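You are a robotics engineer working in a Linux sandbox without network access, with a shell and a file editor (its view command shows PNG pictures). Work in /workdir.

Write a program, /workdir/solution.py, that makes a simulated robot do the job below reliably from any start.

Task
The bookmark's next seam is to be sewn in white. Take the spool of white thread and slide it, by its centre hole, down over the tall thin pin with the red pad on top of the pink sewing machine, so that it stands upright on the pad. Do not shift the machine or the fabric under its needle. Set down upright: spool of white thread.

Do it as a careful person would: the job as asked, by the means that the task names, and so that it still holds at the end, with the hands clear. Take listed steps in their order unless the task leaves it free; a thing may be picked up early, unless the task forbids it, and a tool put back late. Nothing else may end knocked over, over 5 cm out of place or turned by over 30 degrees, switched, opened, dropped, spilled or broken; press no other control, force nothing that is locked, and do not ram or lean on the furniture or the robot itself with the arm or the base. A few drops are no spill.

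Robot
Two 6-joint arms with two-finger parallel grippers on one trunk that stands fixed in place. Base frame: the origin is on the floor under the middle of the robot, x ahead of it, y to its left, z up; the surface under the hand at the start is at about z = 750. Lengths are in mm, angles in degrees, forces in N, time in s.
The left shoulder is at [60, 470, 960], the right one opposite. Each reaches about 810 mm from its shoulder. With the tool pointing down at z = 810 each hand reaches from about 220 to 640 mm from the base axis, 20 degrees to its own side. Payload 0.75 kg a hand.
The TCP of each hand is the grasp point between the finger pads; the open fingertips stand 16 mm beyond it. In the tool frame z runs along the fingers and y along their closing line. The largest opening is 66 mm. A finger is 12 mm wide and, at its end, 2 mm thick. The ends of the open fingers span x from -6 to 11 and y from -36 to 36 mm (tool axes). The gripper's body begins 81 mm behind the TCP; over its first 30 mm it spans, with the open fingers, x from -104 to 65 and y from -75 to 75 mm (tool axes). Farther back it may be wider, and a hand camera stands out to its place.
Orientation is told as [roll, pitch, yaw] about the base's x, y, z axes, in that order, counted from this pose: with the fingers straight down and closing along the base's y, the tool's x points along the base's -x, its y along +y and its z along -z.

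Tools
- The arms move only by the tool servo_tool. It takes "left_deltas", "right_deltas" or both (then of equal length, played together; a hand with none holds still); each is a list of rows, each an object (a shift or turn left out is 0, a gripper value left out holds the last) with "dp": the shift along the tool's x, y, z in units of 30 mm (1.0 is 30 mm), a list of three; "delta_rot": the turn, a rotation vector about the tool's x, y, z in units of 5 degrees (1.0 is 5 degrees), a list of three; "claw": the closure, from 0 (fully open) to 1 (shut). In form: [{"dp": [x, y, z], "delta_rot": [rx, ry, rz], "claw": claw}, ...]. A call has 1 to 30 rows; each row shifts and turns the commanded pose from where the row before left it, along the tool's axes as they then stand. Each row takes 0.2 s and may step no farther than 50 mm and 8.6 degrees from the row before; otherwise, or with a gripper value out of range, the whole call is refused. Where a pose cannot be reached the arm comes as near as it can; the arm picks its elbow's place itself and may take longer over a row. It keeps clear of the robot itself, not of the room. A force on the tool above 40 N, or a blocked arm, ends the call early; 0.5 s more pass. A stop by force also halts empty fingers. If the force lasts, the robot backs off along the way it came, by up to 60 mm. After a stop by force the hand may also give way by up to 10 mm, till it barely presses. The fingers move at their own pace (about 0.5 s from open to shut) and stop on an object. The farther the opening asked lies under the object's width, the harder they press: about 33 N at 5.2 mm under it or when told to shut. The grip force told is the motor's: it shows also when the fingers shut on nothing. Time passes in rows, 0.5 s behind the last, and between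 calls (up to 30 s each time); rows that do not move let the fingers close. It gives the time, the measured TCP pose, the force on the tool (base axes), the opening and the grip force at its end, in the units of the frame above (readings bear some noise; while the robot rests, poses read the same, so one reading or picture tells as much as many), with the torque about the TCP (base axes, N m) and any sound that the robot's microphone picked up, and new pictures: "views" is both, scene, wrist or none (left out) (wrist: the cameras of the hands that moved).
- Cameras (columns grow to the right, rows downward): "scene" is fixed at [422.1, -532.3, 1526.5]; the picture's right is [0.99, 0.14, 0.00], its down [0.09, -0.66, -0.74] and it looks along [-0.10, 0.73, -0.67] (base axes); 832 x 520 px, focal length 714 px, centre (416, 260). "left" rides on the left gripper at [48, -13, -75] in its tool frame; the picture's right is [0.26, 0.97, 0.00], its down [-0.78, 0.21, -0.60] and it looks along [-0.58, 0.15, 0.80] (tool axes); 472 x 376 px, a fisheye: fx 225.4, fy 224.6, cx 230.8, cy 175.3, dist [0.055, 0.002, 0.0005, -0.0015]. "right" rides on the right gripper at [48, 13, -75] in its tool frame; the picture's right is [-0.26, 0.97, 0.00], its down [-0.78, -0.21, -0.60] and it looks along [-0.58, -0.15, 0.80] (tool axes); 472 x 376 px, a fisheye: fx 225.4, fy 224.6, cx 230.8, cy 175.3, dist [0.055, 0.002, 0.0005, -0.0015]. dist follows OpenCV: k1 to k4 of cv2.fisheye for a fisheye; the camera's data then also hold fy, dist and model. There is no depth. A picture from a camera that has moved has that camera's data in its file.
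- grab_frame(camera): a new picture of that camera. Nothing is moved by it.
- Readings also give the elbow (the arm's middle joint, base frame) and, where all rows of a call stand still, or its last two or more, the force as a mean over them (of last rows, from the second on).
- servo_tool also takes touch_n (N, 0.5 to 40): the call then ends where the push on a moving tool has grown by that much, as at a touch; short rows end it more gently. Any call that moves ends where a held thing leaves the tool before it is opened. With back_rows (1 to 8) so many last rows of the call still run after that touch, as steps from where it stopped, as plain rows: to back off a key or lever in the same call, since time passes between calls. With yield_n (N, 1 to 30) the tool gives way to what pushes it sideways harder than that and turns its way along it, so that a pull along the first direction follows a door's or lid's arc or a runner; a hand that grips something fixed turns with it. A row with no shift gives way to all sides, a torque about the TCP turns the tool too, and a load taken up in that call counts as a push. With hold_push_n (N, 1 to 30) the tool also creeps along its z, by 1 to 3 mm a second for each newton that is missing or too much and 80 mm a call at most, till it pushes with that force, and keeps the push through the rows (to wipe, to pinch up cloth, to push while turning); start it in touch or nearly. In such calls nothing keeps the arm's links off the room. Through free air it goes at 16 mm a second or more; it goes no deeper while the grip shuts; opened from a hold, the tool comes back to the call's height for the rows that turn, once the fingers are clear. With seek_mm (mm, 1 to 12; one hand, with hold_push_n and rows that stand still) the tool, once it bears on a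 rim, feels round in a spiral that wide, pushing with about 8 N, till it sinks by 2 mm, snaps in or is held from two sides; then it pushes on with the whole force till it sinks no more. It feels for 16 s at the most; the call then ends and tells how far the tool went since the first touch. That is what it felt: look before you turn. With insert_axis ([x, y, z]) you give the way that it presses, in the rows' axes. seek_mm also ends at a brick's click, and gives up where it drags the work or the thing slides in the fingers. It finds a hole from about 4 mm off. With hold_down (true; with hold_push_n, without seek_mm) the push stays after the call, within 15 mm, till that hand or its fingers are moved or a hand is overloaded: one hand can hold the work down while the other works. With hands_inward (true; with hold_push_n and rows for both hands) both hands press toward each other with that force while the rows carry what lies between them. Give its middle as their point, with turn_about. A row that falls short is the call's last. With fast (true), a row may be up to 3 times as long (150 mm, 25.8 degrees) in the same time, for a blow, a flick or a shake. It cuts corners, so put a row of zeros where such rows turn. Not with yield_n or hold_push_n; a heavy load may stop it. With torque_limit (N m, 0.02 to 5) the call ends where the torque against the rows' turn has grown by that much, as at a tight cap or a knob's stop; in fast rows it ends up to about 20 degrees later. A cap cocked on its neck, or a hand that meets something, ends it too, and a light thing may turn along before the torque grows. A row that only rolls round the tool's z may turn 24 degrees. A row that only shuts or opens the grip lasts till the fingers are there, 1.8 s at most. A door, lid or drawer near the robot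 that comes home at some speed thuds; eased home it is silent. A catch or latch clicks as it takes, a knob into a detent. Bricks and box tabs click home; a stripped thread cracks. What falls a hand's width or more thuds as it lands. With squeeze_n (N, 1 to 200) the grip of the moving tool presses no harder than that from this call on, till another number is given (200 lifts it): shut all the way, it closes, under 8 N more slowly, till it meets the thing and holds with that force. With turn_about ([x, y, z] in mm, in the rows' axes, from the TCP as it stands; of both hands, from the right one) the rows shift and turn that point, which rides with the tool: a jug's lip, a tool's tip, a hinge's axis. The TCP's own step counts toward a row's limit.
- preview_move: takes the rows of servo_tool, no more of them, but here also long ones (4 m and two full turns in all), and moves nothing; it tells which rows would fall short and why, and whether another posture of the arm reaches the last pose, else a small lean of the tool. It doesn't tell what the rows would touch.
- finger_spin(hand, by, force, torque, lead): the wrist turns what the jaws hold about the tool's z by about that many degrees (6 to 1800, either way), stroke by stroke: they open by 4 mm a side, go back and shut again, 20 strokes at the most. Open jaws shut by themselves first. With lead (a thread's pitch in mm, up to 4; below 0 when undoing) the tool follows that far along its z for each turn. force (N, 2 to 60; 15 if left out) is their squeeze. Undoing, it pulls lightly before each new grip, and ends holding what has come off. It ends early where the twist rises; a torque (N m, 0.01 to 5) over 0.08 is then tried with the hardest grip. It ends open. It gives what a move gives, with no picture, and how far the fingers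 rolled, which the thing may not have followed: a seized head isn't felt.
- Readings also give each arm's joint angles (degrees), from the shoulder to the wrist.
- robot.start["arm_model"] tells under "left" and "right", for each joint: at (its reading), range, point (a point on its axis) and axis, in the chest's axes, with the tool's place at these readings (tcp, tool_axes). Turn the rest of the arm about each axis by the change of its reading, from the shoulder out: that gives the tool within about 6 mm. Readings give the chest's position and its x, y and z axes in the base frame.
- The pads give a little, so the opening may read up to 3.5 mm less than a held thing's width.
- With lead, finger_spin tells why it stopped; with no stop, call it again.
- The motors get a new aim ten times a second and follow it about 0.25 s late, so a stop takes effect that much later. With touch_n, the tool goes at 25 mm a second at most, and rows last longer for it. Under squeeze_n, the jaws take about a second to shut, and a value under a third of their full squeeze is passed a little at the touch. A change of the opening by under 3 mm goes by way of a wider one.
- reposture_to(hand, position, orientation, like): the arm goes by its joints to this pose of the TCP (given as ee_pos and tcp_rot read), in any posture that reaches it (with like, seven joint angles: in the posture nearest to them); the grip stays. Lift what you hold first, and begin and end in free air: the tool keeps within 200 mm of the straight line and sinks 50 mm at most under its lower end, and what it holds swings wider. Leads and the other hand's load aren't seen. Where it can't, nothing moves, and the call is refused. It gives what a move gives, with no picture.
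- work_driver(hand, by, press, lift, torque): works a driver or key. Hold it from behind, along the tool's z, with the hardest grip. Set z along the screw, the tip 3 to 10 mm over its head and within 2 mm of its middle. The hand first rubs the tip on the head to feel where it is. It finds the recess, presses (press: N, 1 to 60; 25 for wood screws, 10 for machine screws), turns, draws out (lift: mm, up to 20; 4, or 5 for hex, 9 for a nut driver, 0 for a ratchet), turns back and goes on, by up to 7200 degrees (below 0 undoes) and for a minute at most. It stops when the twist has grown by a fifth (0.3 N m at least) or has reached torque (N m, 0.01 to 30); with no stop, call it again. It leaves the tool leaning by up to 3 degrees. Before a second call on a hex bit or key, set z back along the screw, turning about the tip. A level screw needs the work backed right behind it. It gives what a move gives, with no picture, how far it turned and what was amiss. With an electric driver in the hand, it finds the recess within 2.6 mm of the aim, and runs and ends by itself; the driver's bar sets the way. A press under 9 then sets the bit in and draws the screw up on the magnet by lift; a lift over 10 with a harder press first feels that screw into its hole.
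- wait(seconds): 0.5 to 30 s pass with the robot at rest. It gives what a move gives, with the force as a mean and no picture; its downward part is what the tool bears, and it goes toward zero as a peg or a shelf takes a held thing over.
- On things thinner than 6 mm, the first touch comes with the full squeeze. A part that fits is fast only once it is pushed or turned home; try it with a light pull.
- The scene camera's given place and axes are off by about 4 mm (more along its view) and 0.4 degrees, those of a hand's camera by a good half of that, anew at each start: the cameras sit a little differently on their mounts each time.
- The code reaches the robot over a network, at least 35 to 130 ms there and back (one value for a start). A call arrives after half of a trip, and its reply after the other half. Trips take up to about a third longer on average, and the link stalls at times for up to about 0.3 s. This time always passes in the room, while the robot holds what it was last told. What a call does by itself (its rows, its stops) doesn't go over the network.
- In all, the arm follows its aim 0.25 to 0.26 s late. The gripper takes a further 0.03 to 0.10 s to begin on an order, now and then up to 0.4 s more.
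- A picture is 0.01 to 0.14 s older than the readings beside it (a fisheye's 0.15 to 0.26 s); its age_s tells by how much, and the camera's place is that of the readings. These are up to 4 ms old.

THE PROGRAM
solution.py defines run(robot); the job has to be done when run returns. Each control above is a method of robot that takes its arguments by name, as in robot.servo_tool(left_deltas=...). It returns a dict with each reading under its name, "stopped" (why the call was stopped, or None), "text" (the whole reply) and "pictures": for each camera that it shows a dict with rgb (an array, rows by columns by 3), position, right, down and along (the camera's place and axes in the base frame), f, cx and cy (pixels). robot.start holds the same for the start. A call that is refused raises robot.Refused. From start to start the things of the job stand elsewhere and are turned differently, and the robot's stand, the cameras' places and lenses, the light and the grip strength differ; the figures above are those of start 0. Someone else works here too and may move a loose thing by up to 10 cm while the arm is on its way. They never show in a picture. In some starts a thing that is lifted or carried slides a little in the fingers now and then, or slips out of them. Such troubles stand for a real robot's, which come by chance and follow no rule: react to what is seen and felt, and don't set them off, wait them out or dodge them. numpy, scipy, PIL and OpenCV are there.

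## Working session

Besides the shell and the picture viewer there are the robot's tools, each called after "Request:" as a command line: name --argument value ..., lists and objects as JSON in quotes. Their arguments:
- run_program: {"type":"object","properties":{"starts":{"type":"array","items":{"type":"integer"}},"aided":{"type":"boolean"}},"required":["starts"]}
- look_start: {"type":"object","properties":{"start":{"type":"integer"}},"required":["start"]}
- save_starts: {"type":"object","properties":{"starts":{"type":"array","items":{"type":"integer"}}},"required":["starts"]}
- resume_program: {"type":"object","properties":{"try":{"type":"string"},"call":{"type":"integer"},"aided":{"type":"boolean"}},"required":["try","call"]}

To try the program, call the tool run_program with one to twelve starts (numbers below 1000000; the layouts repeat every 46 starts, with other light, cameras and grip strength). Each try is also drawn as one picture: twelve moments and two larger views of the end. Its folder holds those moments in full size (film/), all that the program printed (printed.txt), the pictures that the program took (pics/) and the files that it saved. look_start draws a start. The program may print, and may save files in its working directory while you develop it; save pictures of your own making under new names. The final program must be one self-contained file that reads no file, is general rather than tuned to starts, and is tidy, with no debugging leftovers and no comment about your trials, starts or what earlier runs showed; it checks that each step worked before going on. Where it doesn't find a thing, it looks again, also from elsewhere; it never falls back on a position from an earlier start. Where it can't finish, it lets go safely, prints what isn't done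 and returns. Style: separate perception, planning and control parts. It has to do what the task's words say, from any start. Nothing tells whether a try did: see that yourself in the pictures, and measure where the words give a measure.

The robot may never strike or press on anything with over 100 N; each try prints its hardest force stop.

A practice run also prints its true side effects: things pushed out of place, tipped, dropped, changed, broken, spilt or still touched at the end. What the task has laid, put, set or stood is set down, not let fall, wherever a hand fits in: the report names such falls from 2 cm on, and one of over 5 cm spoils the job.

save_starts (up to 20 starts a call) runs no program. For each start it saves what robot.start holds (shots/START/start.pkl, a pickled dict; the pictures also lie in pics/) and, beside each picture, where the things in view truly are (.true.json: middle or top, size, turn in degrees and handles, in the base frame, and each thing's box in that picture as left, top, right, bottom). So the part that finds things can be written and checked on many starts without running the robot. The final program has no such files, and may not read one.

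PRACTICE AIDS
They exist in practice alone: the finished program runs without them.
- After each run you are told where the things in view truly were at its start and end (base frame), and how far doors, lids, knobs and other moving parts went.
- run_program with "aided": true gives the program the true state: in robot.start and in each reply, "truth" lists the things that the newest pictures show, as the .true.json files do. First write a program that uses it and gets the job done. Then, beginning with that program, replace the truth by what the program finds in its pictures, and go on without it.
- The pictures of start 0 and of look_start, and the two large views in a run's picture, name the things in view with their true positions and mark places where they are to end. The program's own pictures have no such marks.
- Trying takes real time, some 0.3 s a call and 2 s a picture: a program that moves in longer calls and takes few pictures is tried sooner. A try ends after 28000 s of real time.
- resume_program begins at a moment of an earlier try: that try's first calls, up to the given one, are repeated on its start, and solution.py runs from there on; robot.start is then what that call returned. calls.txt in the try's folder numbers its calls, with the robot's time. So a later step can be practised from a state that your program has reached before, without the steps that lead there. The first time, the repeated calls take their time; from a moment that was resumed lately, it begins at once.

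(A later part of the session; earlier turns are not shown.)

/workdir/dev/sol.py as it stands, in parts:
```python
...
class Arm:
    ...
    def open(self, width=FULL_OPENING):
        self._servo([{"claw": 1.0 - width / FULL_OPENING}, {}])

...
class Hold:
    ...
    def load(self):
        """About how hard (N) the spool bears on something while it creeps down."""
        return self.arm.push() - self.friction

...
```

View /workdir/view/z2.png

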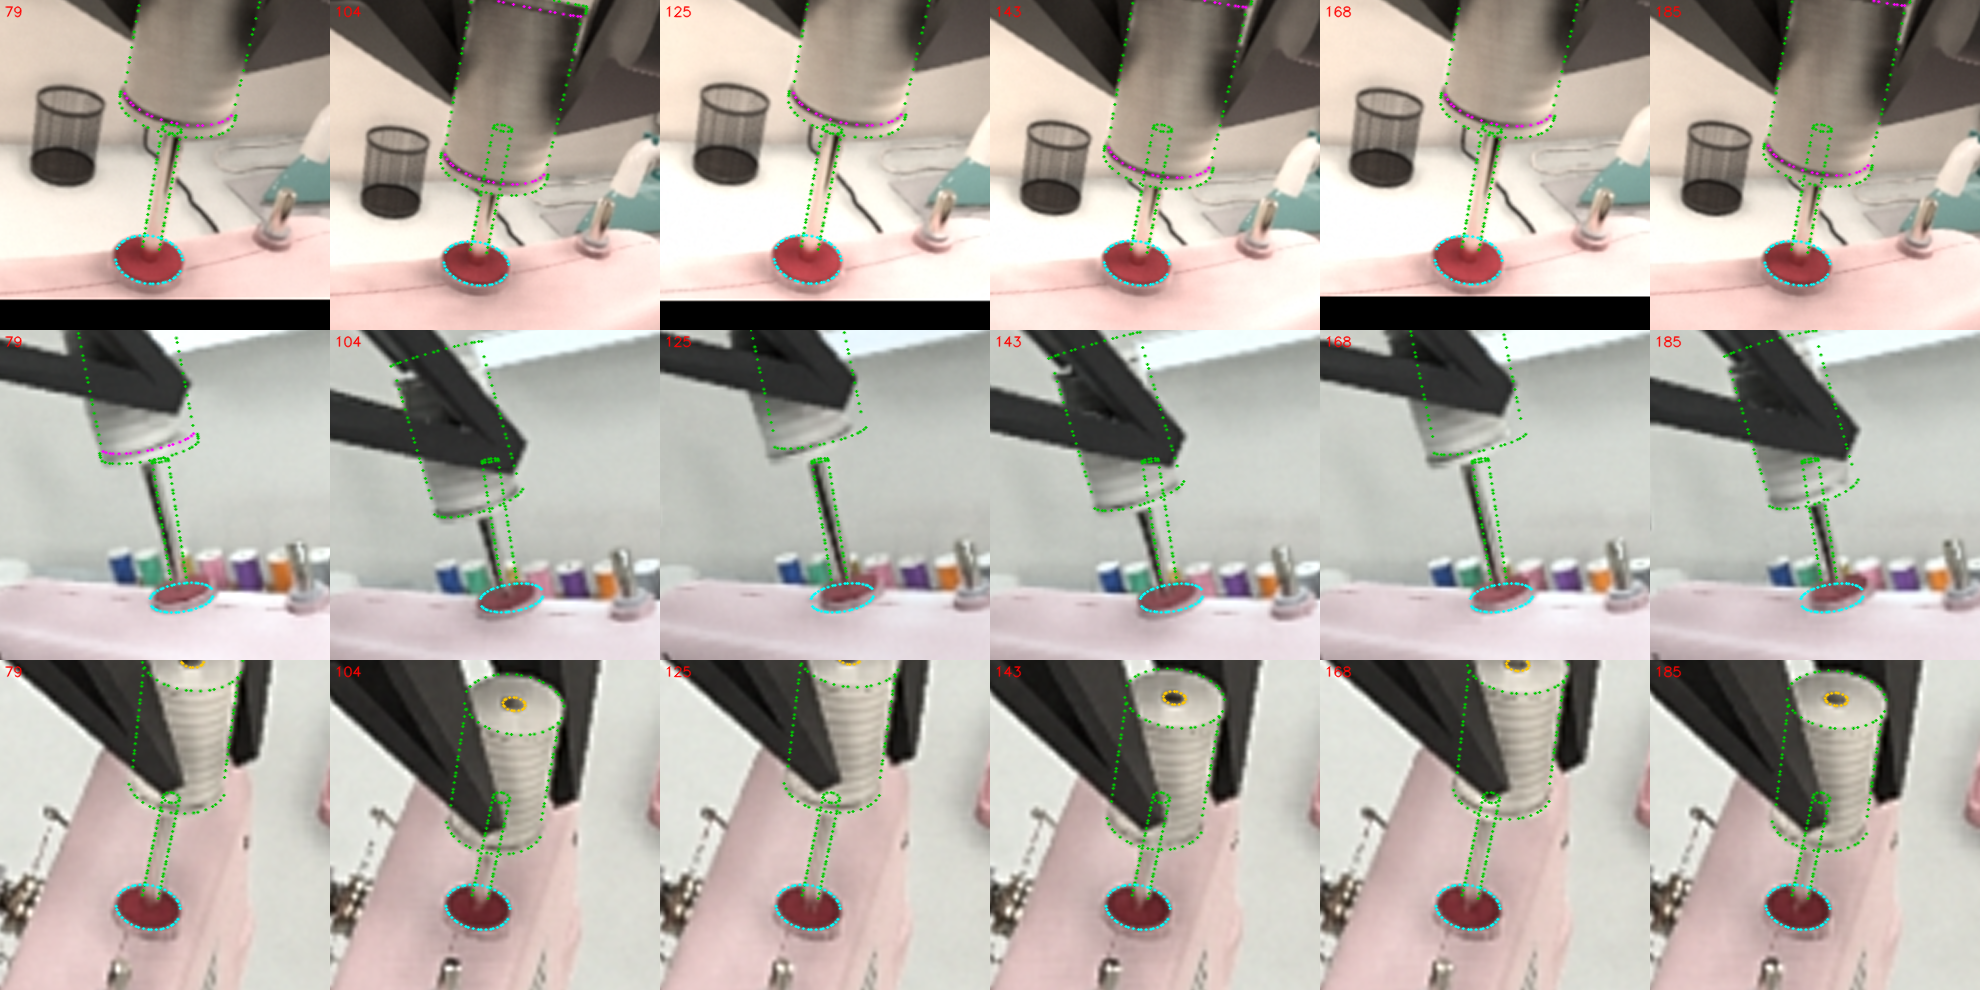

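```bash
cd /workdir; ls runs/023_start1017/pics | grep png | tr '\n' ' ' | sed 's/.png//g'; cd dev; python z2.py 023_start1017 left 30 400 | cut -c1-150 | grep -v '^  scene' | head -120
```

```text
000_left 000_right 000_scene 003_scene 004_scene 005_scene 012_left 015_left 019_left 022_left 025_left 029_left 033_left 034_scene 038_left 042_left 043_right 044_scene 047_left 048_right 050_scene 053_left 054_right 055_scene 060_left 062_right 063_scene 079_left 080_right 082_scene 088_left 089_right 090_scene 093_left 094_right 095_scene 098_left 099_right 100_scene 107_left 108_right 109_scene 129_left 130_right 132_scene 137_left 138_right 140_scene 143_left 144_right 145_scene 155_left 156_right 157_scene 162_left 163_right 164_scene 167_left 168_right 169_scene 172_left 173_right 174_scene 177_left 178_right 179_scene 182_left 183_right 184_scene 190_left 191_right 192_scene 202_left 204_right 205_scene 210_left 211_right 212_scene 215_left 216_right 217_scene 222_left 223_right 224_scene 235_left 236_right 238_scene 243_left 244_right 245_scene 248_left 249_right 250_scene 258_left 259_right 260_scene 276_left 277_right 278_scene 283_left 284_right 285_scene 288_left 289_right 290_scene 293_left 294_right 295_scene 298_left 299_right 300_scene 308_left 309_right 310_scene 334_left 335_right 336_scene 343_left 344_right 345_scene 359_left 365_left scene pin [515.76  16.19 965.54] 0.584447408402852
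== 42 tcp [ 476.52   55.46 1056.89] grip [20.    2.57 16.32] 53.2 0.48
  hand [-46.15  46.27  19.33] lean[ 4.06 -0.18] pin.q=0.53 [524.93   9.84 972.84] [-0.62  0.77] spool.q=0.48
  watch [-40.7   42.82  21.58] lean[ 6.55 -2.18] pin.q=0.47 [532.66   3.63 960.57] [ 2.96 -5.99] spool.q=0.64 chi=3.19
fused [-41.59  41.2   19.78] lean[ 4.87 -2.65] pushed=[ 0.01 -0.15]
== 47 tcp [ 506.74   18.92 1059.33] grip [20.2   3.01 16.06] 53.8 0.45
  hand [-8.76  4.18 20.51] lean[-4.66  5.25] pin.q=0.55 [523.86  12.94 973.98] [-2.35  0.5 ] spool.q=0.45
  watch [-9.27 -1.2  23.89] lean[-3.1   5.51] pin.q=0.48 [532.47   3.79 960.4 ] [ 3.07 -6.08] spool.q=0.53 chi=4.96
  watch [-10.07  -1.55  23.79] lean[-2.6  5.5] pin.q=0.48 [532.47   3.79 960.4 ] [ 3.07 -6.08] spool.q=0.54 chi=107.05
fused [-10.6    5.36  16.94] lean[-4.69  5.14] pushed=[-0.   -0.14]
== 53 tcp [ 518.45   15.62 1060.67] grip [20.23  3.01 16.03] 53.7 0.42
  hand [ 1.74  0.92 22.98] lean[-4.56  5.18] pin.q=0.55 [524.27  14.38 972.29] [-1.85 -0.42] spool.q=0.42
  watch [ 2.97 -4.81 24.1 ] lean[-2.28  4.67] pin.q=0.43 [532.22   3.91 960.36] [ 3.08 -6.05] spool.q=0.51 chi=4.09
  watch [ 2.8  -4.79 24.16] lean[-2.74  4.24] pin.q=0.43 [532.22   3.91 960.36] [ 3.08 -6.05] spool.q=0.51 chi=35.18
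fused [ 3.03 -0.12 20.06] lean[-4.81  5.1 ] pushed=[-0.01 -0.16]
== 60 tcp [ 515.88   14.91 1047.87] grip [20.26  3.04 15.99] 53.8 0.46
  hand [-0.27  0.31  8.34] lean[-4.25  3.44] pin.q=0.55 [521.21  15.37 973.99] [-0.38 -0.74] spool.q=0.46
  watch [-1.74 -4.19 11.08] lean[-0.81  2.59] pin.q=0.44 [532.42   3.95 960.41] [ 3.02 -5.99] spool.q=0.56 chi=5.04
  watch [-2.02 -4.3  11.06] lean[-0.74  2.59] pin.q=0.44 [532.42   3.95 960.41] [ 3.02 -5.99] spool.q=0.57 chi=55.88
fused [-0.81  0.65  6.18] lean[-3.49  2.83] pushed=[-0.01  0.07]
== 79 tcp [ 517.71   13.92 1038.42] grip [20.29  3.08 15.97] 53.9 0.47
  hand [ 0.88 -0.28 -0.82] lean[-2.59  2.18] pin.q=0.64 [522.15  14.88 973.61] [-1.29 -0.28] spool.q=0.47
  watch [-1.01 -4.07  1.82] lean[-1.66  0.66] pin.q=0.55 [532.73   3.54 960.35] [ 3.06 -6.09] spool.q=0.57 chi=2.93
  watch [-1.09 -4.03  1.79] lean[-1.6   0.52] pin.q=0.55 [532.73   3.54 960.35] [ 3.06 -6.09] spool.q=0.57 chi=40.35
fused [-0.13  0.38 -2.98] lean[-2.16  1.79] pushed=[0.37 0.05]
== 88 tcp [ 517.78   13.98 1059.77] grip [20.28  3.   15.97] 53.9 0.44
  hand [ 2.05 -0.14 19.98] lean[-2.06  1.27] pin.q=0.53 [522.03  14.21 974.15] [-1.81  0.47] spool.q=0.44
  watch [ 1.66 -4.01 25.07] lean[-0.73  1.15] pin.q=0.52 [532.45   3.88 960.37] [ 3.06 -6.  ] spool.q=0.51 chi=7.15
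  watch [ 1.44 -4.09 25.07] lean[-0.9   1.02] pin.q=0.52 [532.45   3.88 960.37] [ 3.06 -6.  ] spool.q=0.51 chi=29.50
fused [ 3.77 -2.27 24.64] lean[-2.32  0.19] pushed=[ 0.1  -0.21]
== 93 tcp [ 511.68   20.15 1055.37] grip [20.21  2.7  16.12] 53.8 0.43
  hand [-4.23  4.04 17.11] lean[-3.43  5.69] pin.q=0.55 [523.29  14.64 973.07] [-1.91  0.35] spool.q=0.43
  watch [-4.76  0.5  18.96] lean[-1.91  4.95] pin.q=0.50 [532.6    3.52 960.18] [ 3.07 -6.  ] spool.q=0.55 chi=2.21
  watch [-5.04  0.31 18.93] lean[-2.07  4.97] pin.q=0.50 [532.6    3.52 960.18] [ 3.07 -6.  ] spool.q=0.55 chi=44.61
fused [-4.68  4.29 14.61] lean[-4.58  6.16] pushed=[ 0.12 -0.19]
== 98 tcp [ 519.91   17.33 1061.19] grip [20.28  2.98 15.97] 54.0 0.42
  hand [ 3.78  2.59 23.24] lean[-4.7   5.35] pin.q=0.56 [523.38  14.67 972.46] [-1.58 -0.6 ] spool.q=0.42
  watch [ 4.76 -2.94 25.1 ] lean[-3.82  4.34] pin.q=0.49 [532.46   3.44 960.17] [ 3.13 -6.  ] spool.q=0.50 chi=4.38
  watch [ 4.42 -2.86 25.09] lean[-3.72  3.72] pin.q=0.49 [532.46   3.44 960.17] [ 3.13 -6.  ] spool.q=0.50 chi=45.98
fused [ 3.75  2.44 20.49] lean[-4.39  4.96] pushed=[ 0.09 -0.2 ]
== 107 tcp [ 515.83   14.63 1047.45] grip [20.29  3.03 15.98] 54.0 0.45
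  hand [-0.07 -0.35  9.22] lean[-2.39  2.35] pin.q=0.55 [522.65  14.51 972.71] [-2.27  0.58] spool.q=0.45
  watch [-1.37 -4.5  10.56] lean[-1.13  2.67] pin.q=0.49 [532.48   3.67 960.05] [ 3.12 -6.04] spool.q=0.55 chi=1.94
  watch [-1.76 -4.62 10.5 ] lean[-0.79  2.72] pin.q=0.49 [532.48   3.67 960.05] [ 3.12 -6.04] spool.q=0.55 chi=61.57
fused [-1.23  0.38  5.64] lean[-3.12  2.6 ] pushed=[0.13 0.03]
== 129 tcp [ 517.97   13.91 1038.45] grip [20.28  3.01 15.99] 53.9 0.47
  hand [ 1.3  -0.55 -0.21] lean[-3.15  2.92] pin.q=0.65 [522.02  14.79 973.05] [-1.09 -0.24] spool.q=0.47
  watch [-0.82 -5.1   2.09] lean[-0.2   2.31] pin.q=0.51 [532.91   3.58 960.01] [ 3.09 -6.13] spool.q=0.57 chi=3.52
  watch [-1.02 -5.14  2.09] lean[-0.18  2.21] pin.q=0.51 [532.91   3.58 960.01] [ 3.09 -6.13] spool.q=0.57 chi=38.17
fused [ 0.86 -0.29 -2.47] lean[-2.69  2.47] pushed=[0.03 0.01]
== 137 tcp [ 520.23   16.27 1060.13] grip [20.25  2.94 16.01] 53.8 0.46
  hand [ 6.91 -0.46 19.83] lean[-3.5   2.07] pin.q=0.53 [519.02  15.96 974.63] [-1.    0.84] spool.q=0.46
  watch [ 4.26 -2.79 25.02] lean[-3.05  1.73] pin.q=0.46 [532.64   3.46 959.94] [ 3.09 -6.07] spool.q=0.56 chi=4.90
  watch [ 4.86 -2.26 25.12] lean[-2.62  1.54] pin.q=0.46 [532.64   3.46 959.94] [ 3.09 -6.07] spool.q=0.50 chi=25.22
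fused [ 6.2  -0.95 24.73] lean[-2.96  0.88] pushed=[ 0.06 -0.22]
== 143 tcp [ 512.69   19.09 1056.46] grip [20.26  3.03 16.  ] 53.8 0.43
  hand [-5.71  2.65 18.94] lean[-6.45  4.4 ] pin.q=0.46 [524.01  14.04 972.22] [-0.04  1.24] spool.q=0.43
  watch [-2.98 -0.28 20.07] lean[-3.4   4.48] pin.q=0.48 [532.45   3.4  960.12] [ 3.11 -6.05] spool.q=0.53 chi=2.63
  watch [-3.14 -0.32 19.94] lean[-2.7  4.7] pin.q=0.48 [532.45   3.4  960.12] [ 3.11 -6.05] spool.q=0.53 chi=10.20
fused [-2.33  0.17 19.51] lean[-4.3   3.12] pushed=[ 0.11 -0.2 ]
== 155 tcp [ 517.08   19.33 1042.21] grip [20.34  2.99 15.92] 54.1 0.46
  hand [2.67 3.5  3.43] lean[-4.06  5.13] pin.q=0.54 [521.12  14.64 973.29] [-1.83  0.23] spool.q=0.46
  watch [-0.29 -1.5   4.88] lean[-2.42  5.11] pin.q=0.42 [532.45   3.41 960.26] [ 3.11 -6.06] spool.q=0.55 chi=2.46
  watch [-0.74 -1.58  4.91] lean[-2.48  4.76] pin.q=0.42 [532.45   3.41 960.26] [ 3.11 -6.06] spool.q=0.54 chi=81.61
fused [-0.15  5.36 -1.06] lean[-4.24  5.07] pushed=[0.08 0.02]
== 162 tcp [ 518.96   20.7  1062.65] grip [20.31  2.99 15.94] 54.1 0.43
  hand [ 3.57  5.92 24.18] lean[-4.13  5.52] pin.q=0.57 [522.91  14.37 972.93] [-1.91 -0.42] spool.q=0.43
  watch [ 3.29 -0.32 27.04] lean[-3.15  4.63] pin.q=0.42 [532.6    3.48 960.16] [ 3.13 -6.05] spool.q=0.61 chi=6.07
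  watch [ 3.74  0.21 27.13] lean[-3.07  4.18] pin.q=0.42 [532.6    3.48 960.16] [ 3.13 -6.05] spool.q=0.52 chi=49.41
fused [ 2.96  6.19 22.49] lean[-4.21  5.36] pushed=[ 0.07 -0.23]
== 167 tcp [ 516.83   16.65 1058.82] grip [20.33  3.   15.92] 54.1 0.43
  hand [ 1.33  2.09 20.65] lean[-3.57  4.58] pin.q=0.58 [522.9   14.5  972.68] [-2.08 -0.38] spool.q=0.43
  watch [ 0.55 -3.35 22.17] lean[-1.54  4.46] pin.q=0.41 [532.63   3.45 960.14] [ 3.13 -6.06] spool.q=0.50 chi=3.71
  watch [ 0.3  -3.36 22.2 ] lean[-1.85  4.07] pin.q=0.41 [532.63   3.45 960.14] [ 3.13 -6.06] spool.q=0.50 chi=53.04
fused [ 0.7   2.34 17.65] lean[-4.2   4.61] pushed=[ 0.08 -0.22]
== 172 tcp [ 516.17   15.55 1061.87] grip [20.33  2.98 15.94] 54.1 0.45
  hand [ 1.59  0.37 23.55] lean[-3.51  2.68] pin.q=0.51 [521.21  15.57 972.76] [-1.53 -0.12] spool.q=0.45
  watch [ 0.73 -3.22 25.85] lean[-2.03  2.34] pin.q=0.41 [532.62   3.5  960.14] [ 3.13 -6.05] spool.q=0.48 chi=2.91
  watch [ 0.42 -3.3  25.83] lean[-2.06  2.11] pin.q=0.41 [532.62   3.5  960.14] [ 3.13 -6.05] spool.q=0.48 chi=29.26
fused [ 2.56 -1.61 25.4 ] lean[-3.54  1.04] pushed=[ 0.08 -0.21]
== 177 tcp [ 513.04   20.5  1057.25] grip [20.26  2.76 16.1 ] 54.2 0.42
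  hand [-2.03  4.19 19.12] lean[-3.22  5.82] pin.q=0.53 [522.6   14.63 972.85] [-2.02  0.4 ] spool.q=0.42
  watch [-2.84  0.73 20.7 ] lean[-1.81  5.48] pin.q=0.44 [532.62   3.48 960.07] [ 3.12 -6.06] spool.q=0.52 chi=1.84
  watch [-3.07  0.65 20.72] lean[-2.16  5.31] pin.q=0.44 [532.62   3.48 960.07] [ 3.12 -6.06] spool.q=0.51 chi=46.20
fused [-3.36  5.   16.46] lean[-4.42  6.23] pushed=[ 0.12 -0.19]
== 182 tcp [ 516.31   14.3  1061.81] grip [20.2   2.57 16.16] 53.8 0.44
  hand [ 2.38 -1.76 22.95] lean[-2.83  5.02] pin.q=0.54 [520.69  15.1  973.33] [-1.52  0.28] spool.q=0.44
  watch [ 0.94 -4.94 25.64] lean[-1.35  4.01] pin.q=0.43 [532.65   3.48 960.07] [ 3.12 -6.07] spool.q=0.49 chi=3.20
  watch [ 0.82 -4.95 25.71] lean[-2.25  3.47] pin.q=0.43 [532.65   3.48 960.07] [ 3.12 -6.07] spool.q=0.48 chi=31.25
fused [ 1.09 -1.1  21.82] lean[-4.33  5.43] pushed=[ 0.09 -0.19]
== 190 tcp [ 514.21   14.21 1044.07] grip [20.02  2.45 16.33] 53.3 0.44
  hand [-2.39  0.63  5.29] lean[-1.07  3.98] pin.q=0.63 [521.41  13.9  973.19] [-0.92 -0.28] spool.q=0.44
  watch [-3.48 -3.54  7.55] lean[1.21 1.92] pin.q=0.45 [532.51   3.62 960.1 ] [ 3.11 -6.07] spool.q=0.57 chi=4.36
  watch [-3.49 -3.6   7.57] lean[0.73 1.87] pin.q=0.45 [532.51   3.62 960.1 ] [ 3.11 -6.07] spool.q=0.56 chi=64.82
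fused [-2.19  0.46  2.58] lean[-2.71  4.68] pushed=[0.17 0.05]
== 202 tcp [ 515.29   13.5  1034.79] grip [20.09  2.48 16.28] 53.5 0.43
  hand [-1.56  0.28 -3.82] lean[-0.53  2.79] pin.q=0.66 [521.37  13.91 972.96] [-0.99 -0.19] spool.q=0.43
  watch [-4.08 -4.15 -2.31] lean[1.9  0.92] pin.q=0.46 [532.99   3.98 959.87] [ 3.08 -6.05] spool.q=0.53 chi=6.51
fused [ 0.47 -1.04 -3.37] lean[1.84 1.15] pushed=[0.13 0.04]
== 210 tcp [ 516.55   15.25 1060.59] grip [20.18  2.86 16.06] 53.5 0.43
  hand [ 1.97  1.67 21.41] lean[-1.84  0.62] pin.q=0.50 [520.84  13.81 973.59] [-1.88  0.62] spool.q=0.43
  watch [ 1.51 -1.54 25.64] lean[-0.85  0.49] pin.q=0.44 [532.71   3.62 960.15] [ 3.12 -6.08] spool.q=0.47 chi=5.00
  watch [ 1.24 -1.58 25.58] lean[-0.76  0.35] pin.q=0.44 [532.71   3.62 960.15] [ 3.12 -6.08] spool.q=0.47 chi=30.64
fused [ 1.18  2.16 22.07] lean[-2.31  0.78] pushed=[ 0.07 -0.21]
== 215 tcp [ 513.68   15.38 1058.4 ] grip [22.44  2.77 17.04] 55.0 0.48
  hand [-2.2  1.  18.1] lean[-2.33  4.25] pin.q=0.53 [522.26  13.68 972.49] [-1.53  0.15] spool.q=0.48
  watch [-3.2  -3.51 19.58] lean[0.15 2.93] pin.q=0.45 [532.65   3.63 960.06] [ 3.11 -6.07] spool.q=0.53 chi=3.85
  watch [-3.32 -3.56 19.59] lean[-0.21  2.77] pin.q=0.45 [532.65   3.63 960.06] [ 3.11 -6.07] spool.q=0.53 chi=42.44
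fused [-1.85  0.7  15.38] lean[-2.98  4.27] pushed=[ 0.09 -0.2 ]
== 222 tcp [ 516.68   16.57 1048.42] grip [22.52  2.63 17.07] 55.7 0.48
  hand [0.49 1.36 8.04] lean[0.09 3.5 ] pin.q=0.54 [522.35  14.23 972.37] [-2.16  0.62] spool.q=0.48
  watch [-1.47 -2.63  9.53] lean[1.61 2.57] pin.q=0.44 [532.63   3.63 960.09] [ 3.12 -6.07] spool.q=0.55 chi=2.41
  watch [-1.61 -2.78  9.57] lean[0.91 2.59] pin.q=0.44 [532.63   3.63 960.09] [ 3.12 -6.07] spool.q=0.55 chi=51.08
fused [0.01 1.65 5.15] lean[-1.94  4.4 ] pushed=[0.13 0.03]
== 235 tcp [ 516.48   15.85 1036.54] grip [22.62  2.82 16.91] 55.8 0.45
  hand [-0.46  2.07 -4.52] lean[-0.82  2.91] pin.q=0.64 [521.52  14.29 972.95] [-1.04 -0.45] spool.q=0.45
  watch [-2.62 -2.71 -2.72] lean[2.05 1.61] pin.q=0.50 [532.9    3.89 959.88] [ 3.06 -6.06] spool.q=0.55 chi=8.39
fused [ 2.03  0.48 -3.85] lean[1.43 1.44] pushed=[0.07 0.01]
== 243 tcp [ 517.71   15.84 1059.29] grip [22.57  2.9  16.94] 55.7 0.47
  hand [ 5.08 -0.61 15.78] lean[-1.71  1.46] pin.q=0.52 [517.47  16.16 975.38] [-0.73  0.65] spool.q=0.47
```

```bash
cd /workdir/dev; python z2.py 023_start1017 left 30 400 60,79,129,202,334,343 > /tmp/z2.txt; grep -A5 -e '== 60' -e '== 79' -e '== 202' -e '== 334' -e '== 343' /tmp/z2.txt | cut -c1-150; cat ../runs/023_start1017/pics/004_scene.json
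```

```text
== 60 tcp [ 515.88   14.91 1047.87] grip [20.26  3.04 15.99] 53.8 0.46
  hand [-0.27  0.31  8.34] lean[-4.25  3.44] pin.q=0.55 [521.21  15.37 973.99] [-0.38 -0.74] spool.q=0.46
  watch [-1.74 -4.19 11.08] lean[-0.81  2.59] pin.q=0.44 [532.42   3.95 960.41] [ 3.02 -5.99] spool.q=0.56 chi=5.04
  scene [ 1.93 -7.63 12.94] lean[-3.13  1.73] pin.q=0.58 [515.75  16.27 965.54] [0.32 0.13] spool.q=0.65 chi=1.69
  watch [-2.02 -4.3  11.06] lean[-0.74  2.59] pin.q=0.44 [532.42   3.95 960.41] [ 3.02 -5.99] spool.q=0.57 chi=55.88
fused [-0.81  0.65  6.18] lean[-3.49  2.83] pushed=[-0.01  0.07]
== 79 tcp [ 517.71   13.92 1038.42] grip [20.29  3.08 15.97] 53.9 0.47
  hand [ 0.88 -0.28 -0.82] lean[-2.59  2.18] pin.q=0.64 [522.15  14.88 973.61] [-1.29 -0.28] spool.q=0.47
  watch [-1.01 -4.07  1.82] lean[-1.66  0.66] pin.q=0.55 [532.73   3.54 960.35] [ 3.06 -6.09] spool.q=0.57 chi=2.93
  scene [ 2.61 -7.99  3.92] lean[-1.92  0.99] pin.q=0.59 [516.07  16.43 965.36] [0.38 0.14] spool.q=0.64 chi=1.60
  watch [-1.09 -4.03  1.79] lean[-1.6   0.52] pin.q=0.55 [532.73   3.54 960.35] [ 3.06 -6.09] spool.q=0.57 chi=40.35
fused [-0.13  0.38 -2.98] lean[-2.16  1.79] pushed=[0.37 0.05]
--
== 202 tcp [ 515.29   13.5  1034.79] grip [20.09  2.48 16.28] 53.5 0.43
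  hand [-1.56  0.28 -3.82] lean[-0.53  2.79] pin.q=0.66 [521.37  13.91 972.96] [-0.99 -0.19] spool.q=0.43
  watch [-4.08 -4.15 -2.31] lean[1.9  0.92] pin.q=0.46 [532.99   3.98 959.87] [ 3.08 -6.05] spool.q=0.53 chi=6.51
  scene [ 0.5  -5.88 -1.09] lean[-1.18 -0.51] pin.q=0.60 [515.84  16.4  965.39] [0.36 0.14] spool.q=0.61 chi=40.47
fused [ 0.47 -1.04 -3.37] lean[1.84 1.15] pushed=[0.13 0.04]
== 210 tcp [ 516.55   15.25 1060.59] grip [20.18  2.86 16.06] 53.5 0.43
--
== 334 tcp [ 516.92   20.57 1032.15] grip [22.5   2.67 17.08] 55.4 0.52
  hand [-0.24  1.84 -9.86] lean[-2.1   5.38] pin.q=0.58 [522.67  17.51 974.08] [-1.34  0.09] spool.q=0.52
  watch [-2.78 -2.35 -8.19] lean[0.88 4.29] pin.q=0.50 [533.03   4.91 961.53] [ 3.07 -6.03] spool.q=0.60 chi=6.11
  scene [ 2.18 -5.87 -4.93] lean[-2.27  2.83] pin.q=0.66 [516.91  17.79 966.56] [0.32 0.12] spool.q=0.64 chi=22.87
fused [ 0.86  0.41 -9.43] lean[-1.69  3.22] pushed=[0.77 2.72]
== 343 tcp [ 517.03   17.72 1021.68] grip [22.58  2.94 16.95] 55.4 0.49
  hand [  0.17   0.41 -19.1 ] lean[-2.73  4.31] pin.q=0.59 [521.87  16.77 972.78] [-1.   -0.27] spool.q=0.49
  watch [ -1.45  -1.93 -18.2 ] lean[-0.82  2.06] pin.q=0.58 [533.01   4.06 960.46] [ 3.06 -5.98] spool.q=0.60 chi=3.18
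  scene [  1.26  -3.67 -17.92] lean[-1.99  2.7 ] pin.q=0.72 [516.18  16.82 966.07] [0.27 0.01] spool.q=0.61 chi=14.42
fused [  0.76  -0.56 -19.35] lean[-1.58  1.9 ] pushed=[0.22 1.2 ]
{"position": [695.3, -516.5, 1453.8], "right": [0.8319, 0.5549, 0.0], "down": [0.334, -0.5007, -0.7986], "along": [-0.4431, 0.6643, -0.6019], "f": 714.3, "cx": 416.0, "cy": 260.0, "age_s": 0.126}
```

View /workdir/view/z2.png

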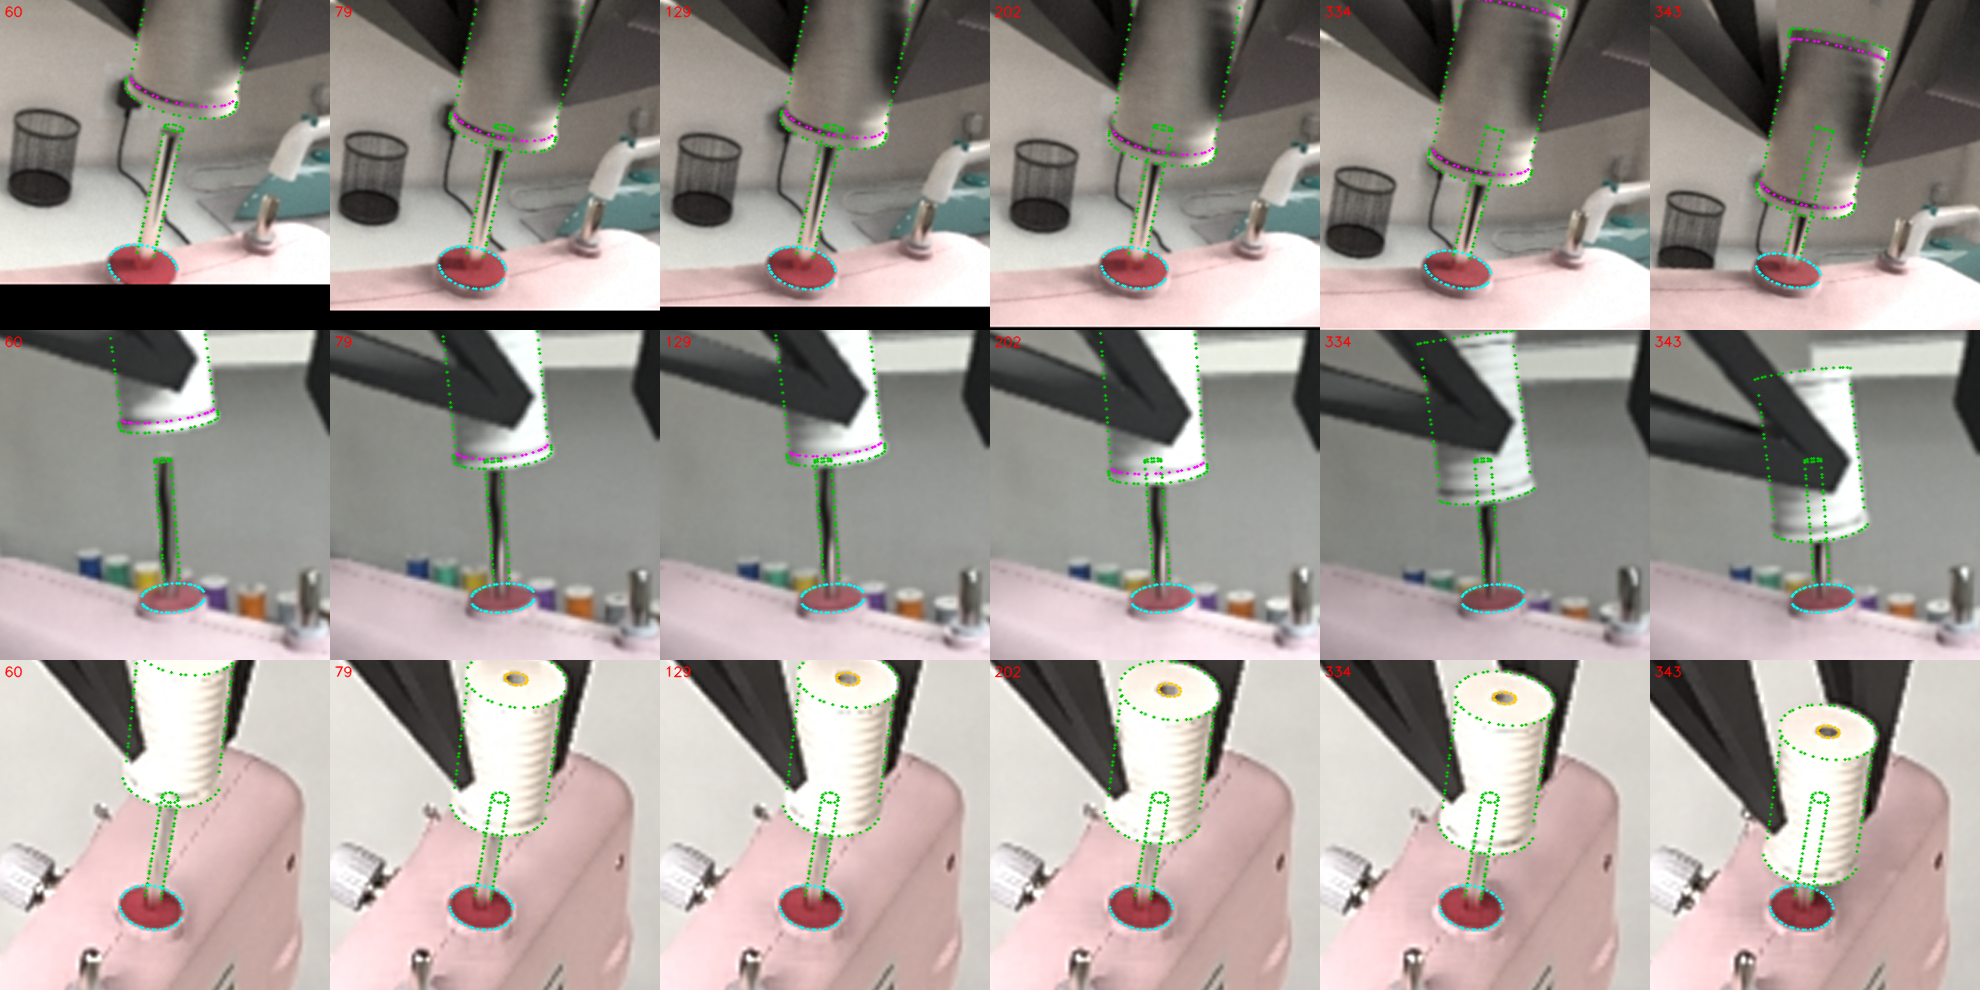

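```bash
cd /workdir; ls -t dev | head -40 | tr '\n' ' '; echo; ls -d runs/*/ | sed 's/_start.*//' | uniq -c | tr '\n' ' '; echo; ls runs/*/log.pkl | wc -l; du -sh runs; df -h /workdir | tail -1; nproc; free -g | head -2; grep -h fused runs/024_start1015/out.txt | head -3; grep MACHINE runs/022_start497/out.txt | head
```

```text
sol.py z2.py z1.py y2.py y6.py y4.py y5.py y3.py y1.py drop.py x7.py x8.py x6.py x5.py x4.py x3.py ed.py x2.py x1.py w11.py va.py r1.py w10.py r6.py r5.py r4.py r3.py r2.py e7.py w9.py q2.py q1.py show.sh p4.py p3.py p2.py p1.py cov2.py cov.py e6.py 
      1 runs/004       3 runs/005       2 runs/006       1 runs/007       1 runs/008       4 runs/009       8 runs/010       4 runs/011       3 runs/012      10 runs/013      12 runs/014       1 runs/015       8 runs/016       1 runs/017       6 runs/018       6 runs/019       6 runs/020       6 runs/021      12 runs/022      12 runs/023       2 runs/024 
93
5.0G	runs
/dev/vda        252G  6.8G   75G   9% /
2
               total        used        free      shared  buff/cache   available
Mem:               3           0           3           0           0           3
[33|42] fused [-37.39  36.49  34.47] lean[3.58 4.26] sd[0.46 0.6  0.64 0.66 0.68] pushed=[-0.03  0.04] TRUE ([535.0, 98.0, 1063.0], 6)
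[38|47] fused [-2.11 -6.11 24.33] lean[-5.3   1.52] sd[0.42 0.47 0.59 0.64 0.74] pushed=[-0.11 -0.09] TRUE ([567.0, 59.0, 1049.0], 7)
[43|50] fused [ 0.66  5.26 15.  ] lean[-4.19  8.17] sd[0.28 0.26 0.33 0.5  0.54] pushed=[-0.07 -0.13] TRUE ([571.0, 68.0, 1043.0], 8)
MACHINE ([564.0, 79.0, 879.0], -90.0, 0)
MACHINE ([565.0, 79.0, 879.0], -90.0, 0)
MACHINE ([565.0, 79.0, 879.0], -91.0, 0)
MACHINE ([566.0, 79.0, 879.0], -91.0, 0)
```

```bash
cd /workdir; cat src/2b_gauge.py | sed -n 1,200p | grep -n "" | sed -n 75,160p; python - <<'E'
import pickle
d=pickle.load(open('/workdir/runs/024_start1015/log.pkl','rb'))
for n,k,r in d['rec'][60:70]:
    if n=='grab_frame':
        print(k,[ (t['name'],t.get('centre'),t.get('tilt'),t.get('yaw')) for t in r['truth'] if 'spool' in t['name'] or t['name']=='sewing machine'])
print([t for t in d['rec'][0][2]['truth'] if 'spool' in t['name']])
E
```

```text
75:    turns = [Rotation.from_rotvec(angle * closing, degrees=True).as_matrix()
76:             for angle in (0, 8, -8, 16, -16, 24, -24, 34, -34, 46, -46)]
77:    poses = [Rod(tcp + r @ (guess.foot - tcp), r @ guess.axis, spread([3.0, 3.0, 5.0], 4.0)) for r in turns]
78:    slid = max((fit(view, spool_outline, pose, samples=700) for pose in poses), key=lambda rod: rod.quality)
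79:    if slid.quality < spool.quality + 0.03:
80:        return spool
81:    return fit(view, spool_outline, Rod(slid.foot, slid.axis, spread(1.5, 3.0)))
82:
83:
84:def second_sight(view, pin, offset):
85:    """The offset as another camera has it, sought around the offset known so far."""
86:    guess = beside_tip(pin, offset)
87:    guess.cov = 1.5 * offset.cov + sight_doubt(view, guess, 0.015, 1.5) + spread(0.5, 0.5)
88:    spool = fit(view, spool_outline, guess)
89:    seen = offset_seen(view, pin, spool)
90:    seen.quality = spool.quality if mismatch(offset, seen) < 30.0 else 0.0
91:    note("  scene" if view.dist is None else "  watch", seen, pin=pin, spool=spool, view=view, chi=mismatch(offset, seen))  #DBG
92:    return seen
93:
94:
95:class PinGauge:
96:    """Measures the spool against the pin in each camera and merges the results."""
97:
98:    def __init__(self, expected, scene_pin):
99:        self.expected = expected
100:        self.pins = {} if scene_pin is None else {"scene": scene_pin}
101:        self.pushed = np.zeros(3)       # how far the fixed camera has the pad off its place of rest
102:
103:    def _pin(self, name, view, spool, doubt):
104:        """The pin in this camera, sought afresh around where the camera has had it."""
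105:        hidden = behind(spool, view.eye) if spool is not None else None
106:        if name in self.pins:
107:            known = self.pins[name]
108:            pin = fit(view, pin_outline, Rod(known.foot, known.axis, doubt), hidden)
109:            if pin.quality > 0.28:
110:                return pin
111:        pin = find_pin(view, self.expected, hidden)
112:        if pin is not None:
113:            self.pins.setdefault(name, pin)
114:        return pin
115:
116:    def _other_pins(self, views, offset):
117:        """(view, pin) for those of the cameras at rest that show the pin."""
118:        found, self.pushed = [], np.zeros(3)
119:        for name, view in views.items():
120:            rest = self.pins.get(name)
121:            doubt = spread(0.6 if offset.foot[2] > 0.0 else 1.2, 0.25)
122:            pin = self._pin(name, view, rest and beside_tip(rest, offset), doubt)
123:            note("  pic " + name, None, view=view)  #DBG
124:            if pin is not None:
125:                found.append((view, pin))
126:                if rest is not None and view.dist is None and pin.quality > 0.5:
127:                    self.pushed = view.at_height(view.project(pin.foot), rest.foot[2]) - rest.foot
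128:        return found
129:
130:    def measure(self, hand_view, spool, other_views):
131:        """The pose from the pin's tip of the spool that the hand's camera shows, or None."""
132:        pin = self._pin("hand", hand_view, spool, spread(2.5, 1.2))
133:        if pin is None:
134:            return None
135:        offset = offset_seen(hand_view, pin, spool)
136:        note("  hand", offset, pin=pin, spool=spool, view=hand_view)  #DBG
137:        others = self._other_pins(other_views, offset)
138:        if others and offset.foot[2] > -3.0:
139:            # From up here the hand's camera sees little of the pad: a clear side view tells the distance better.
140:            doubt = spread([0.0, 0.0, 2.5], 0.0, pin.at(PIN_LENGTH) - hand_view.eye, 5.0)
141:            loose = Rod(offset.foot, offset.axis, offset.cov + doubt)
142:            sights = [second_sight(*other, loose) for other in others]
143:            best = int(np.argmax([seen.quality for seen in sights]))
144:            if sights[best].quality > 0.42:
145:                offset = merge(loose, sights[best])
146:                del others[best]
147:        for other in others:
148:            seen = second_sight(*other, offset)
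149:            if seen.quality > 0.25:
150:                offset = merge(offset, seen)
151:        axis = self.pins["hand"].axis
152:        self.pins["hand"] = Rod(spool.foot - swing(UP, axis) @ offset.foot - PIN_LENGTH * axis, axis)
153:        note("fused", offset, pushed=self.pushed[:2])  #DBG
154:        if offset.foot[2] < 0.0:
155:            # The spool on the pin can rock the machine: measure from where the pin belongs.
156:            offset.foot = offset.foot + self.pushed * (1.0 - 0.7 / max(np.linalg.norm(self.pushed), 0.7))
157:        return offset
158:
159:
{'camera': 'left'} [('spool of white thread', [570.0, 62.0, 1032.0], 6, 131.0), ('spool pin', None, None, -90.0), ('sewing machine', [564.0, 79.0, 879.0], 0, -90.0)]
{'camera': 'right'} [('spool of white thread', [570.0, 62.0, 1032.0], 6, 131.0), ('spool pin', None, None, -90.0), ('sewing machine', [564.0, 79.0, 879.0], 0, -90.0)]
{'camera': 'scene'} [('spool of white thread', [570.0, 62.0, 1032.0], 6, 131.0), ('spool pin', None, None, -90.0), ('sewing machine', [564.0, 79.0, 879.0], 0, -90.0)]
[{'name': 'spool of white thread', 'centre': [438.0, -116.0, 771.0], 'size': [26.0, 26.0, 42.0], 'yaw': 120.0, 'tilt': 0, 'foot_top_z': [750.0, 792.0]}, {'name': 'spool pin', 'top': [572.0, 60.0, 969.0], 'size': [27.0, 27.0], 'yaw': -90.0}]
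```

```bash
cd /workdir; cat > dev/z3.py <<'E'
import glob,re,numpy as np
for f in sorted(glob.glob('/workdir/runs/0[12][0-9]_*/out.txt')):
    n=f.split('/')[-2]
    if int(n[:3])<13: continue
    h=None;m0=None;ev=[];att=0;last=None;tag=''
    for l in open(f):
        if l.startswith('MACHINE'):
            c,y,t=eval(l[8:])
            if m0 is None: m0=(np.array(c),y)
            else: ev.append(f'{tag}{h}:{np.array(c)[:2]-m0[0][:2]}'.replace('. ',',').replace('.]',']').replace(' ','')+f'{y-m0[1]:+.0f}'+(f't{t}' if t else ''))
        elif 'steer' in l:
            h=round(float(re.search(r'off=\[(.*?)\]',l).group(1).split()[2]));tag=''
        elif ' fused ' in l:
            z=float(re.search(r'fused \[(.*?)\]',l).group(1).split()[2]);h=round(z);tag='m'
            att+= -5<z<8 and (last is not None and last>8); last=z
        elif '] down' in l: tag='rel'
    print(n,'att',att,' '.join(ev)[:260])
E
python dev/z3.py
```

```text
013_start10 att 1 
013_start12 att 1 
013_start14 att 1 
013_start15 att 1 
013_start16 att 1 
013_start26 att 1 -4:[1,0]+0 -6:[0,0]+0 -13:[1,0]+0 -27:[0,0]+0
013_start27 att 1 
013_start30 att 1 -20:[-1,1]+0t1 -25:[0,0]+1t1 -28:[0,0]+1 -34:[0,0]+1t1 -39:[0,0]+1 -40:[1,0]+1
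013_start33 att 1 
013_start8 att 1 
014_start64 att 1 
014_start65 att 0 
014_start66 att 1 
014_start67 att 1 -39:[1,0]+0 rel-40:[0,0]+0
014_start68 att 1 m-22:[1,0]+0 -22:[0,0]+0 -26:[1,0]+0 -29:[0,0]+0 -32:[1,0]+0
014_start69 att 1 
014_start70 att 1 -27:[1,0]+0 -29:[0,0]+0
014_start71 att 1 
014_start74 att 1 
014_start75 att 2 -1:[0,1]+1t1 m-8:[-1,1]+1t1 -11:[0,1]+1t1 -12:[-1,1]+1t1 -28:[-1,2]+1t1 rel-37:[2,2]+1
014_start77 att 0 -2:[1,0]+0 -15:[0,0]+0 m-19:[1,0]+0 -21:[0,0]+0 -27:[1,0]+0 -32:[0,0]+0 -39:[1,0]+0 -39:[0,0]+0 -39:[1,0]+0 -39:[0,0]+0
014_start78 att 0 
016_start34 att 0 
016_start37 att 0 
016_start38 att 0 
016_start39 att 0 
016_start40 att 0 
016_start41 att 0 
016_start65 att 0 
016_start78 att 0 None:[-9,-36]+25t6 None:[-8,-36]+25t6 None:[-6,-35]+25t7 None:[-3,-34]+25t8 None:[-4,-34]+25t8 None:[-21,-28]+22
018_start43 att 1 
018_start44 att 1 
018_start45 att 1 
018_start65 att 1 
018_start75 att 1 -9:[1,0]+0 -12:[1,0]+0t1 -16:[1,0]+0 -16:[0,0]+0 -29:[-1,0]+0 -33:[0,0]+0 -34:[1,0]+0 -33:[0,0]+0
018_start78 att 1 
019_start37 att 1 
019_start38 att 0 
019_start39 att 1 -5:[-1,0]+0 m-10:[0,0]+0
019_start40 att 1 -3:[1,0]+0 -39:[0,0]+0 -40:[1,0]+0 rel-40:[0,0]+0
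019_start41 att 0 
019_start65 att 1 -26:[1,0]+0 -30:[0,0]+0 -41:[1,0]+0 -41:[0,0]+0
020_start38 att 1 
020_start41 att 0 
020_start461 att 0 
020_start462 att 1 0:[-1,0]+0 -3:[0,0]+0 -25:[1,0]+0 -34:[0,0]+0 -39:[1,0]+0
020_start463 att 1 -29:[1,0]+0 -36:[0,0]+0
020_start464 att 1 
021_start41 att 1 -27:[1,0]+0 -27:[0,0]+0 -29:[1,0]+0 -40:[1,0]-1
021_start461 att 1 
021_start465 att 1 
021_start466 att 1 None:[14,0]+0t6 None:[-2,-7]+10t5 None:[0,-8]+8t2 None:[1,-3]+8t9 None:[-3,3]+7t13 None:[-5,4]+6t17 None:[-5,4]+6t18 None:[-6,5]+6t21 None:[-3,2]+11t21 None:[-3,1]+11t21 None:[-2,0]+11t23 None:[-5,18]+26t24 None:[-35,11]+18t5 None:[-46,5]+17 None:[-47,14]+14t3
021_start467 att 1 -27:[0,-1]+0 -31:[1,-1]+0 -32:[1,0]+0
021_start468 att 1 -12:[1,0]+0 -13:[0,0]+0
022_start470 att 1 -3:[-1,0]+0 -6:[0,0]+0 m-9:[0,0]+1 -11:[1,0]+1 m-18:[0,0]+1 -27:[1,0]+1 -32:[1,1]+1 -34:[0,1]+1 -37:[1,1]+1
022_start471 att 1 
022_start486 att 1 -15:[2,0]+0t1 -15:[1,0]+0 -31:[1,0]+0 -32:[1,0]+0 -40:[2,0]+0 -40:[1,0]+0
022_start494 att 1 
022_start495 att 1 
022_start496 att 1 
022_start497 att 0 -18:[1,0]+0 -27:[1,0]-1 -30:[2,0]-1
022_start498 att 1 
022_start499 att 1 
022_start500 att 1 
022_start501 att 1 
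022_start502 att 1 
024_start1015 att 1 -16:[1,0]+0 -19:[0,0]+0 -30:[1,0]+0 -37:[0,0]+0 rel-38:[1,0]+0 rel-38:[0,0]+0
024_start1017 att 1 0:[-1,0]+0t1 m-9:[-2,0]+0t1 m-9:[-1,0]+0 -14:[0,0]+0 -14:[-1,0]+0 -23:[-1,0]+0t1 -25:[-1,0]+0 -28:[0,0]+0
```

```bash
cd /workdir; mkdir -p dev/g; cat > dev/g0.py <<'E'
# extract the gauge's inputs from logged aided runs
import glob,pickle,numpy as np,os
for f in sorted(glob.glob('/workdir/runs/0[12][0-9]_*/log.pkl')):
    n=f.split('/')[-2]
    if int(n[:3])<10 or os.path.exists(f'/workdir/dev/g/{n}.pkl'): continue
    try: d=pickle.load(open(f,'rb'))
    except Exception as e: print(n,e);continue
    rec=d['rec']
    if 'truth' not in rec[0][2]: continue
    M=[];pin=None;mach=None;spool=None;scenes=[];hand=None
    for i,(name,k,r) in enumerate(rec):
        if isinstance(r,str): continue
        for t in r.get('truth') or []:
            if t['name']=='spool pin': pin=t['top']
            if t['name']=='sewing machine': mach=(t['centre'],t['yaw'],t['tilt'])
            if t['name']=='spool of white thread': spool=(t['centre'],t['tilt'])
        if name=='start': pin0=pin;scenes.append(r['pictures']['scene'])
        if name=='grab_frame' and k['camera']=='scene':
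            p=rec[i-1];pp=rec[i-2]
            if p[0]==pp[0]=='grab_frame' and {p[1]['camera'],pp[1]['camera']}=={'left','right'}:
                h=pp[1]['camera'];w=p[1]['camera']
                held=[l for l in d['log'] if l['tag']=='held' and l['call']==i-2]
                if not held: continue
                M.append(dict(call=i,hand=h,pics=dict(hand=pp[2]['pictures'][h],watch=p[2]['pictures'][w],scene=r['pictures']['scene']),held=held[0]['rod'],spool=spool,pin=pin,pin0=pin0,mach=mach))
            elif not M: scenes.append(r['pictures']['scene'])
    rooms=[l['rod'] for l in d['log'] if l['tag']=='room']
    if M and rooms:
        pickle.dump(dict(M=M,room=rooms[-1]),open(f'/workdir/dev/g/{n}.pkl','wb'));print(n,len(M),end='; ')
E
python dev/g0.py; du -sh dev/g
```

```text
010_start0 1; 010_start1 1; 010_start11 1; 010_start35 1; 010_start36 1; 010_start4 1; 010_start42 1; 011_start0 5; 011_start35 5; 011_start42 22; 011_start5 5; 012_start13 6; 012_start42 7; 012_start7 6; 013_start10 6; 013_start12 6; 013_start14 6; 013_start15 5; 013_start16 5; 013_start26 6; 013_start27 6; 013_start30 6; 013_start33 5; 013_start8 6; 014_start64 6; 014_start66 6; 014_start67 6; 014_start68 5; 014_start69 5; 014_start70 6; 014_start71 5; 014_start74 5; 014_start75 7; 014_start77 7; 018_start43 5; 018_start44 6; 018_start45 6; 018_start65 5; 018_start75 5; 018_start78 6; 019_start37 6; 019_start39 5; 019_start40 6; 019_start65 5; 020_start38 5; 020_start462 6; 020_start463 6; 020_start464 8; 021_start41 6; 021_start461 5; 021_start465 6; 021_start466 6; 021_start467 6; 021_start468 6; 022_start470 5; 022_start471 6; 022_start486 6; 022_start494 6; 022_start495 5; 022_start496 6; 022_start497 6; 022_start498 14; 022_start499 5; 022_start500 6; 022_start501 6; 022_start502 5;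 024_start1015 8; 024_start1017 5; 862M	dev/g
```

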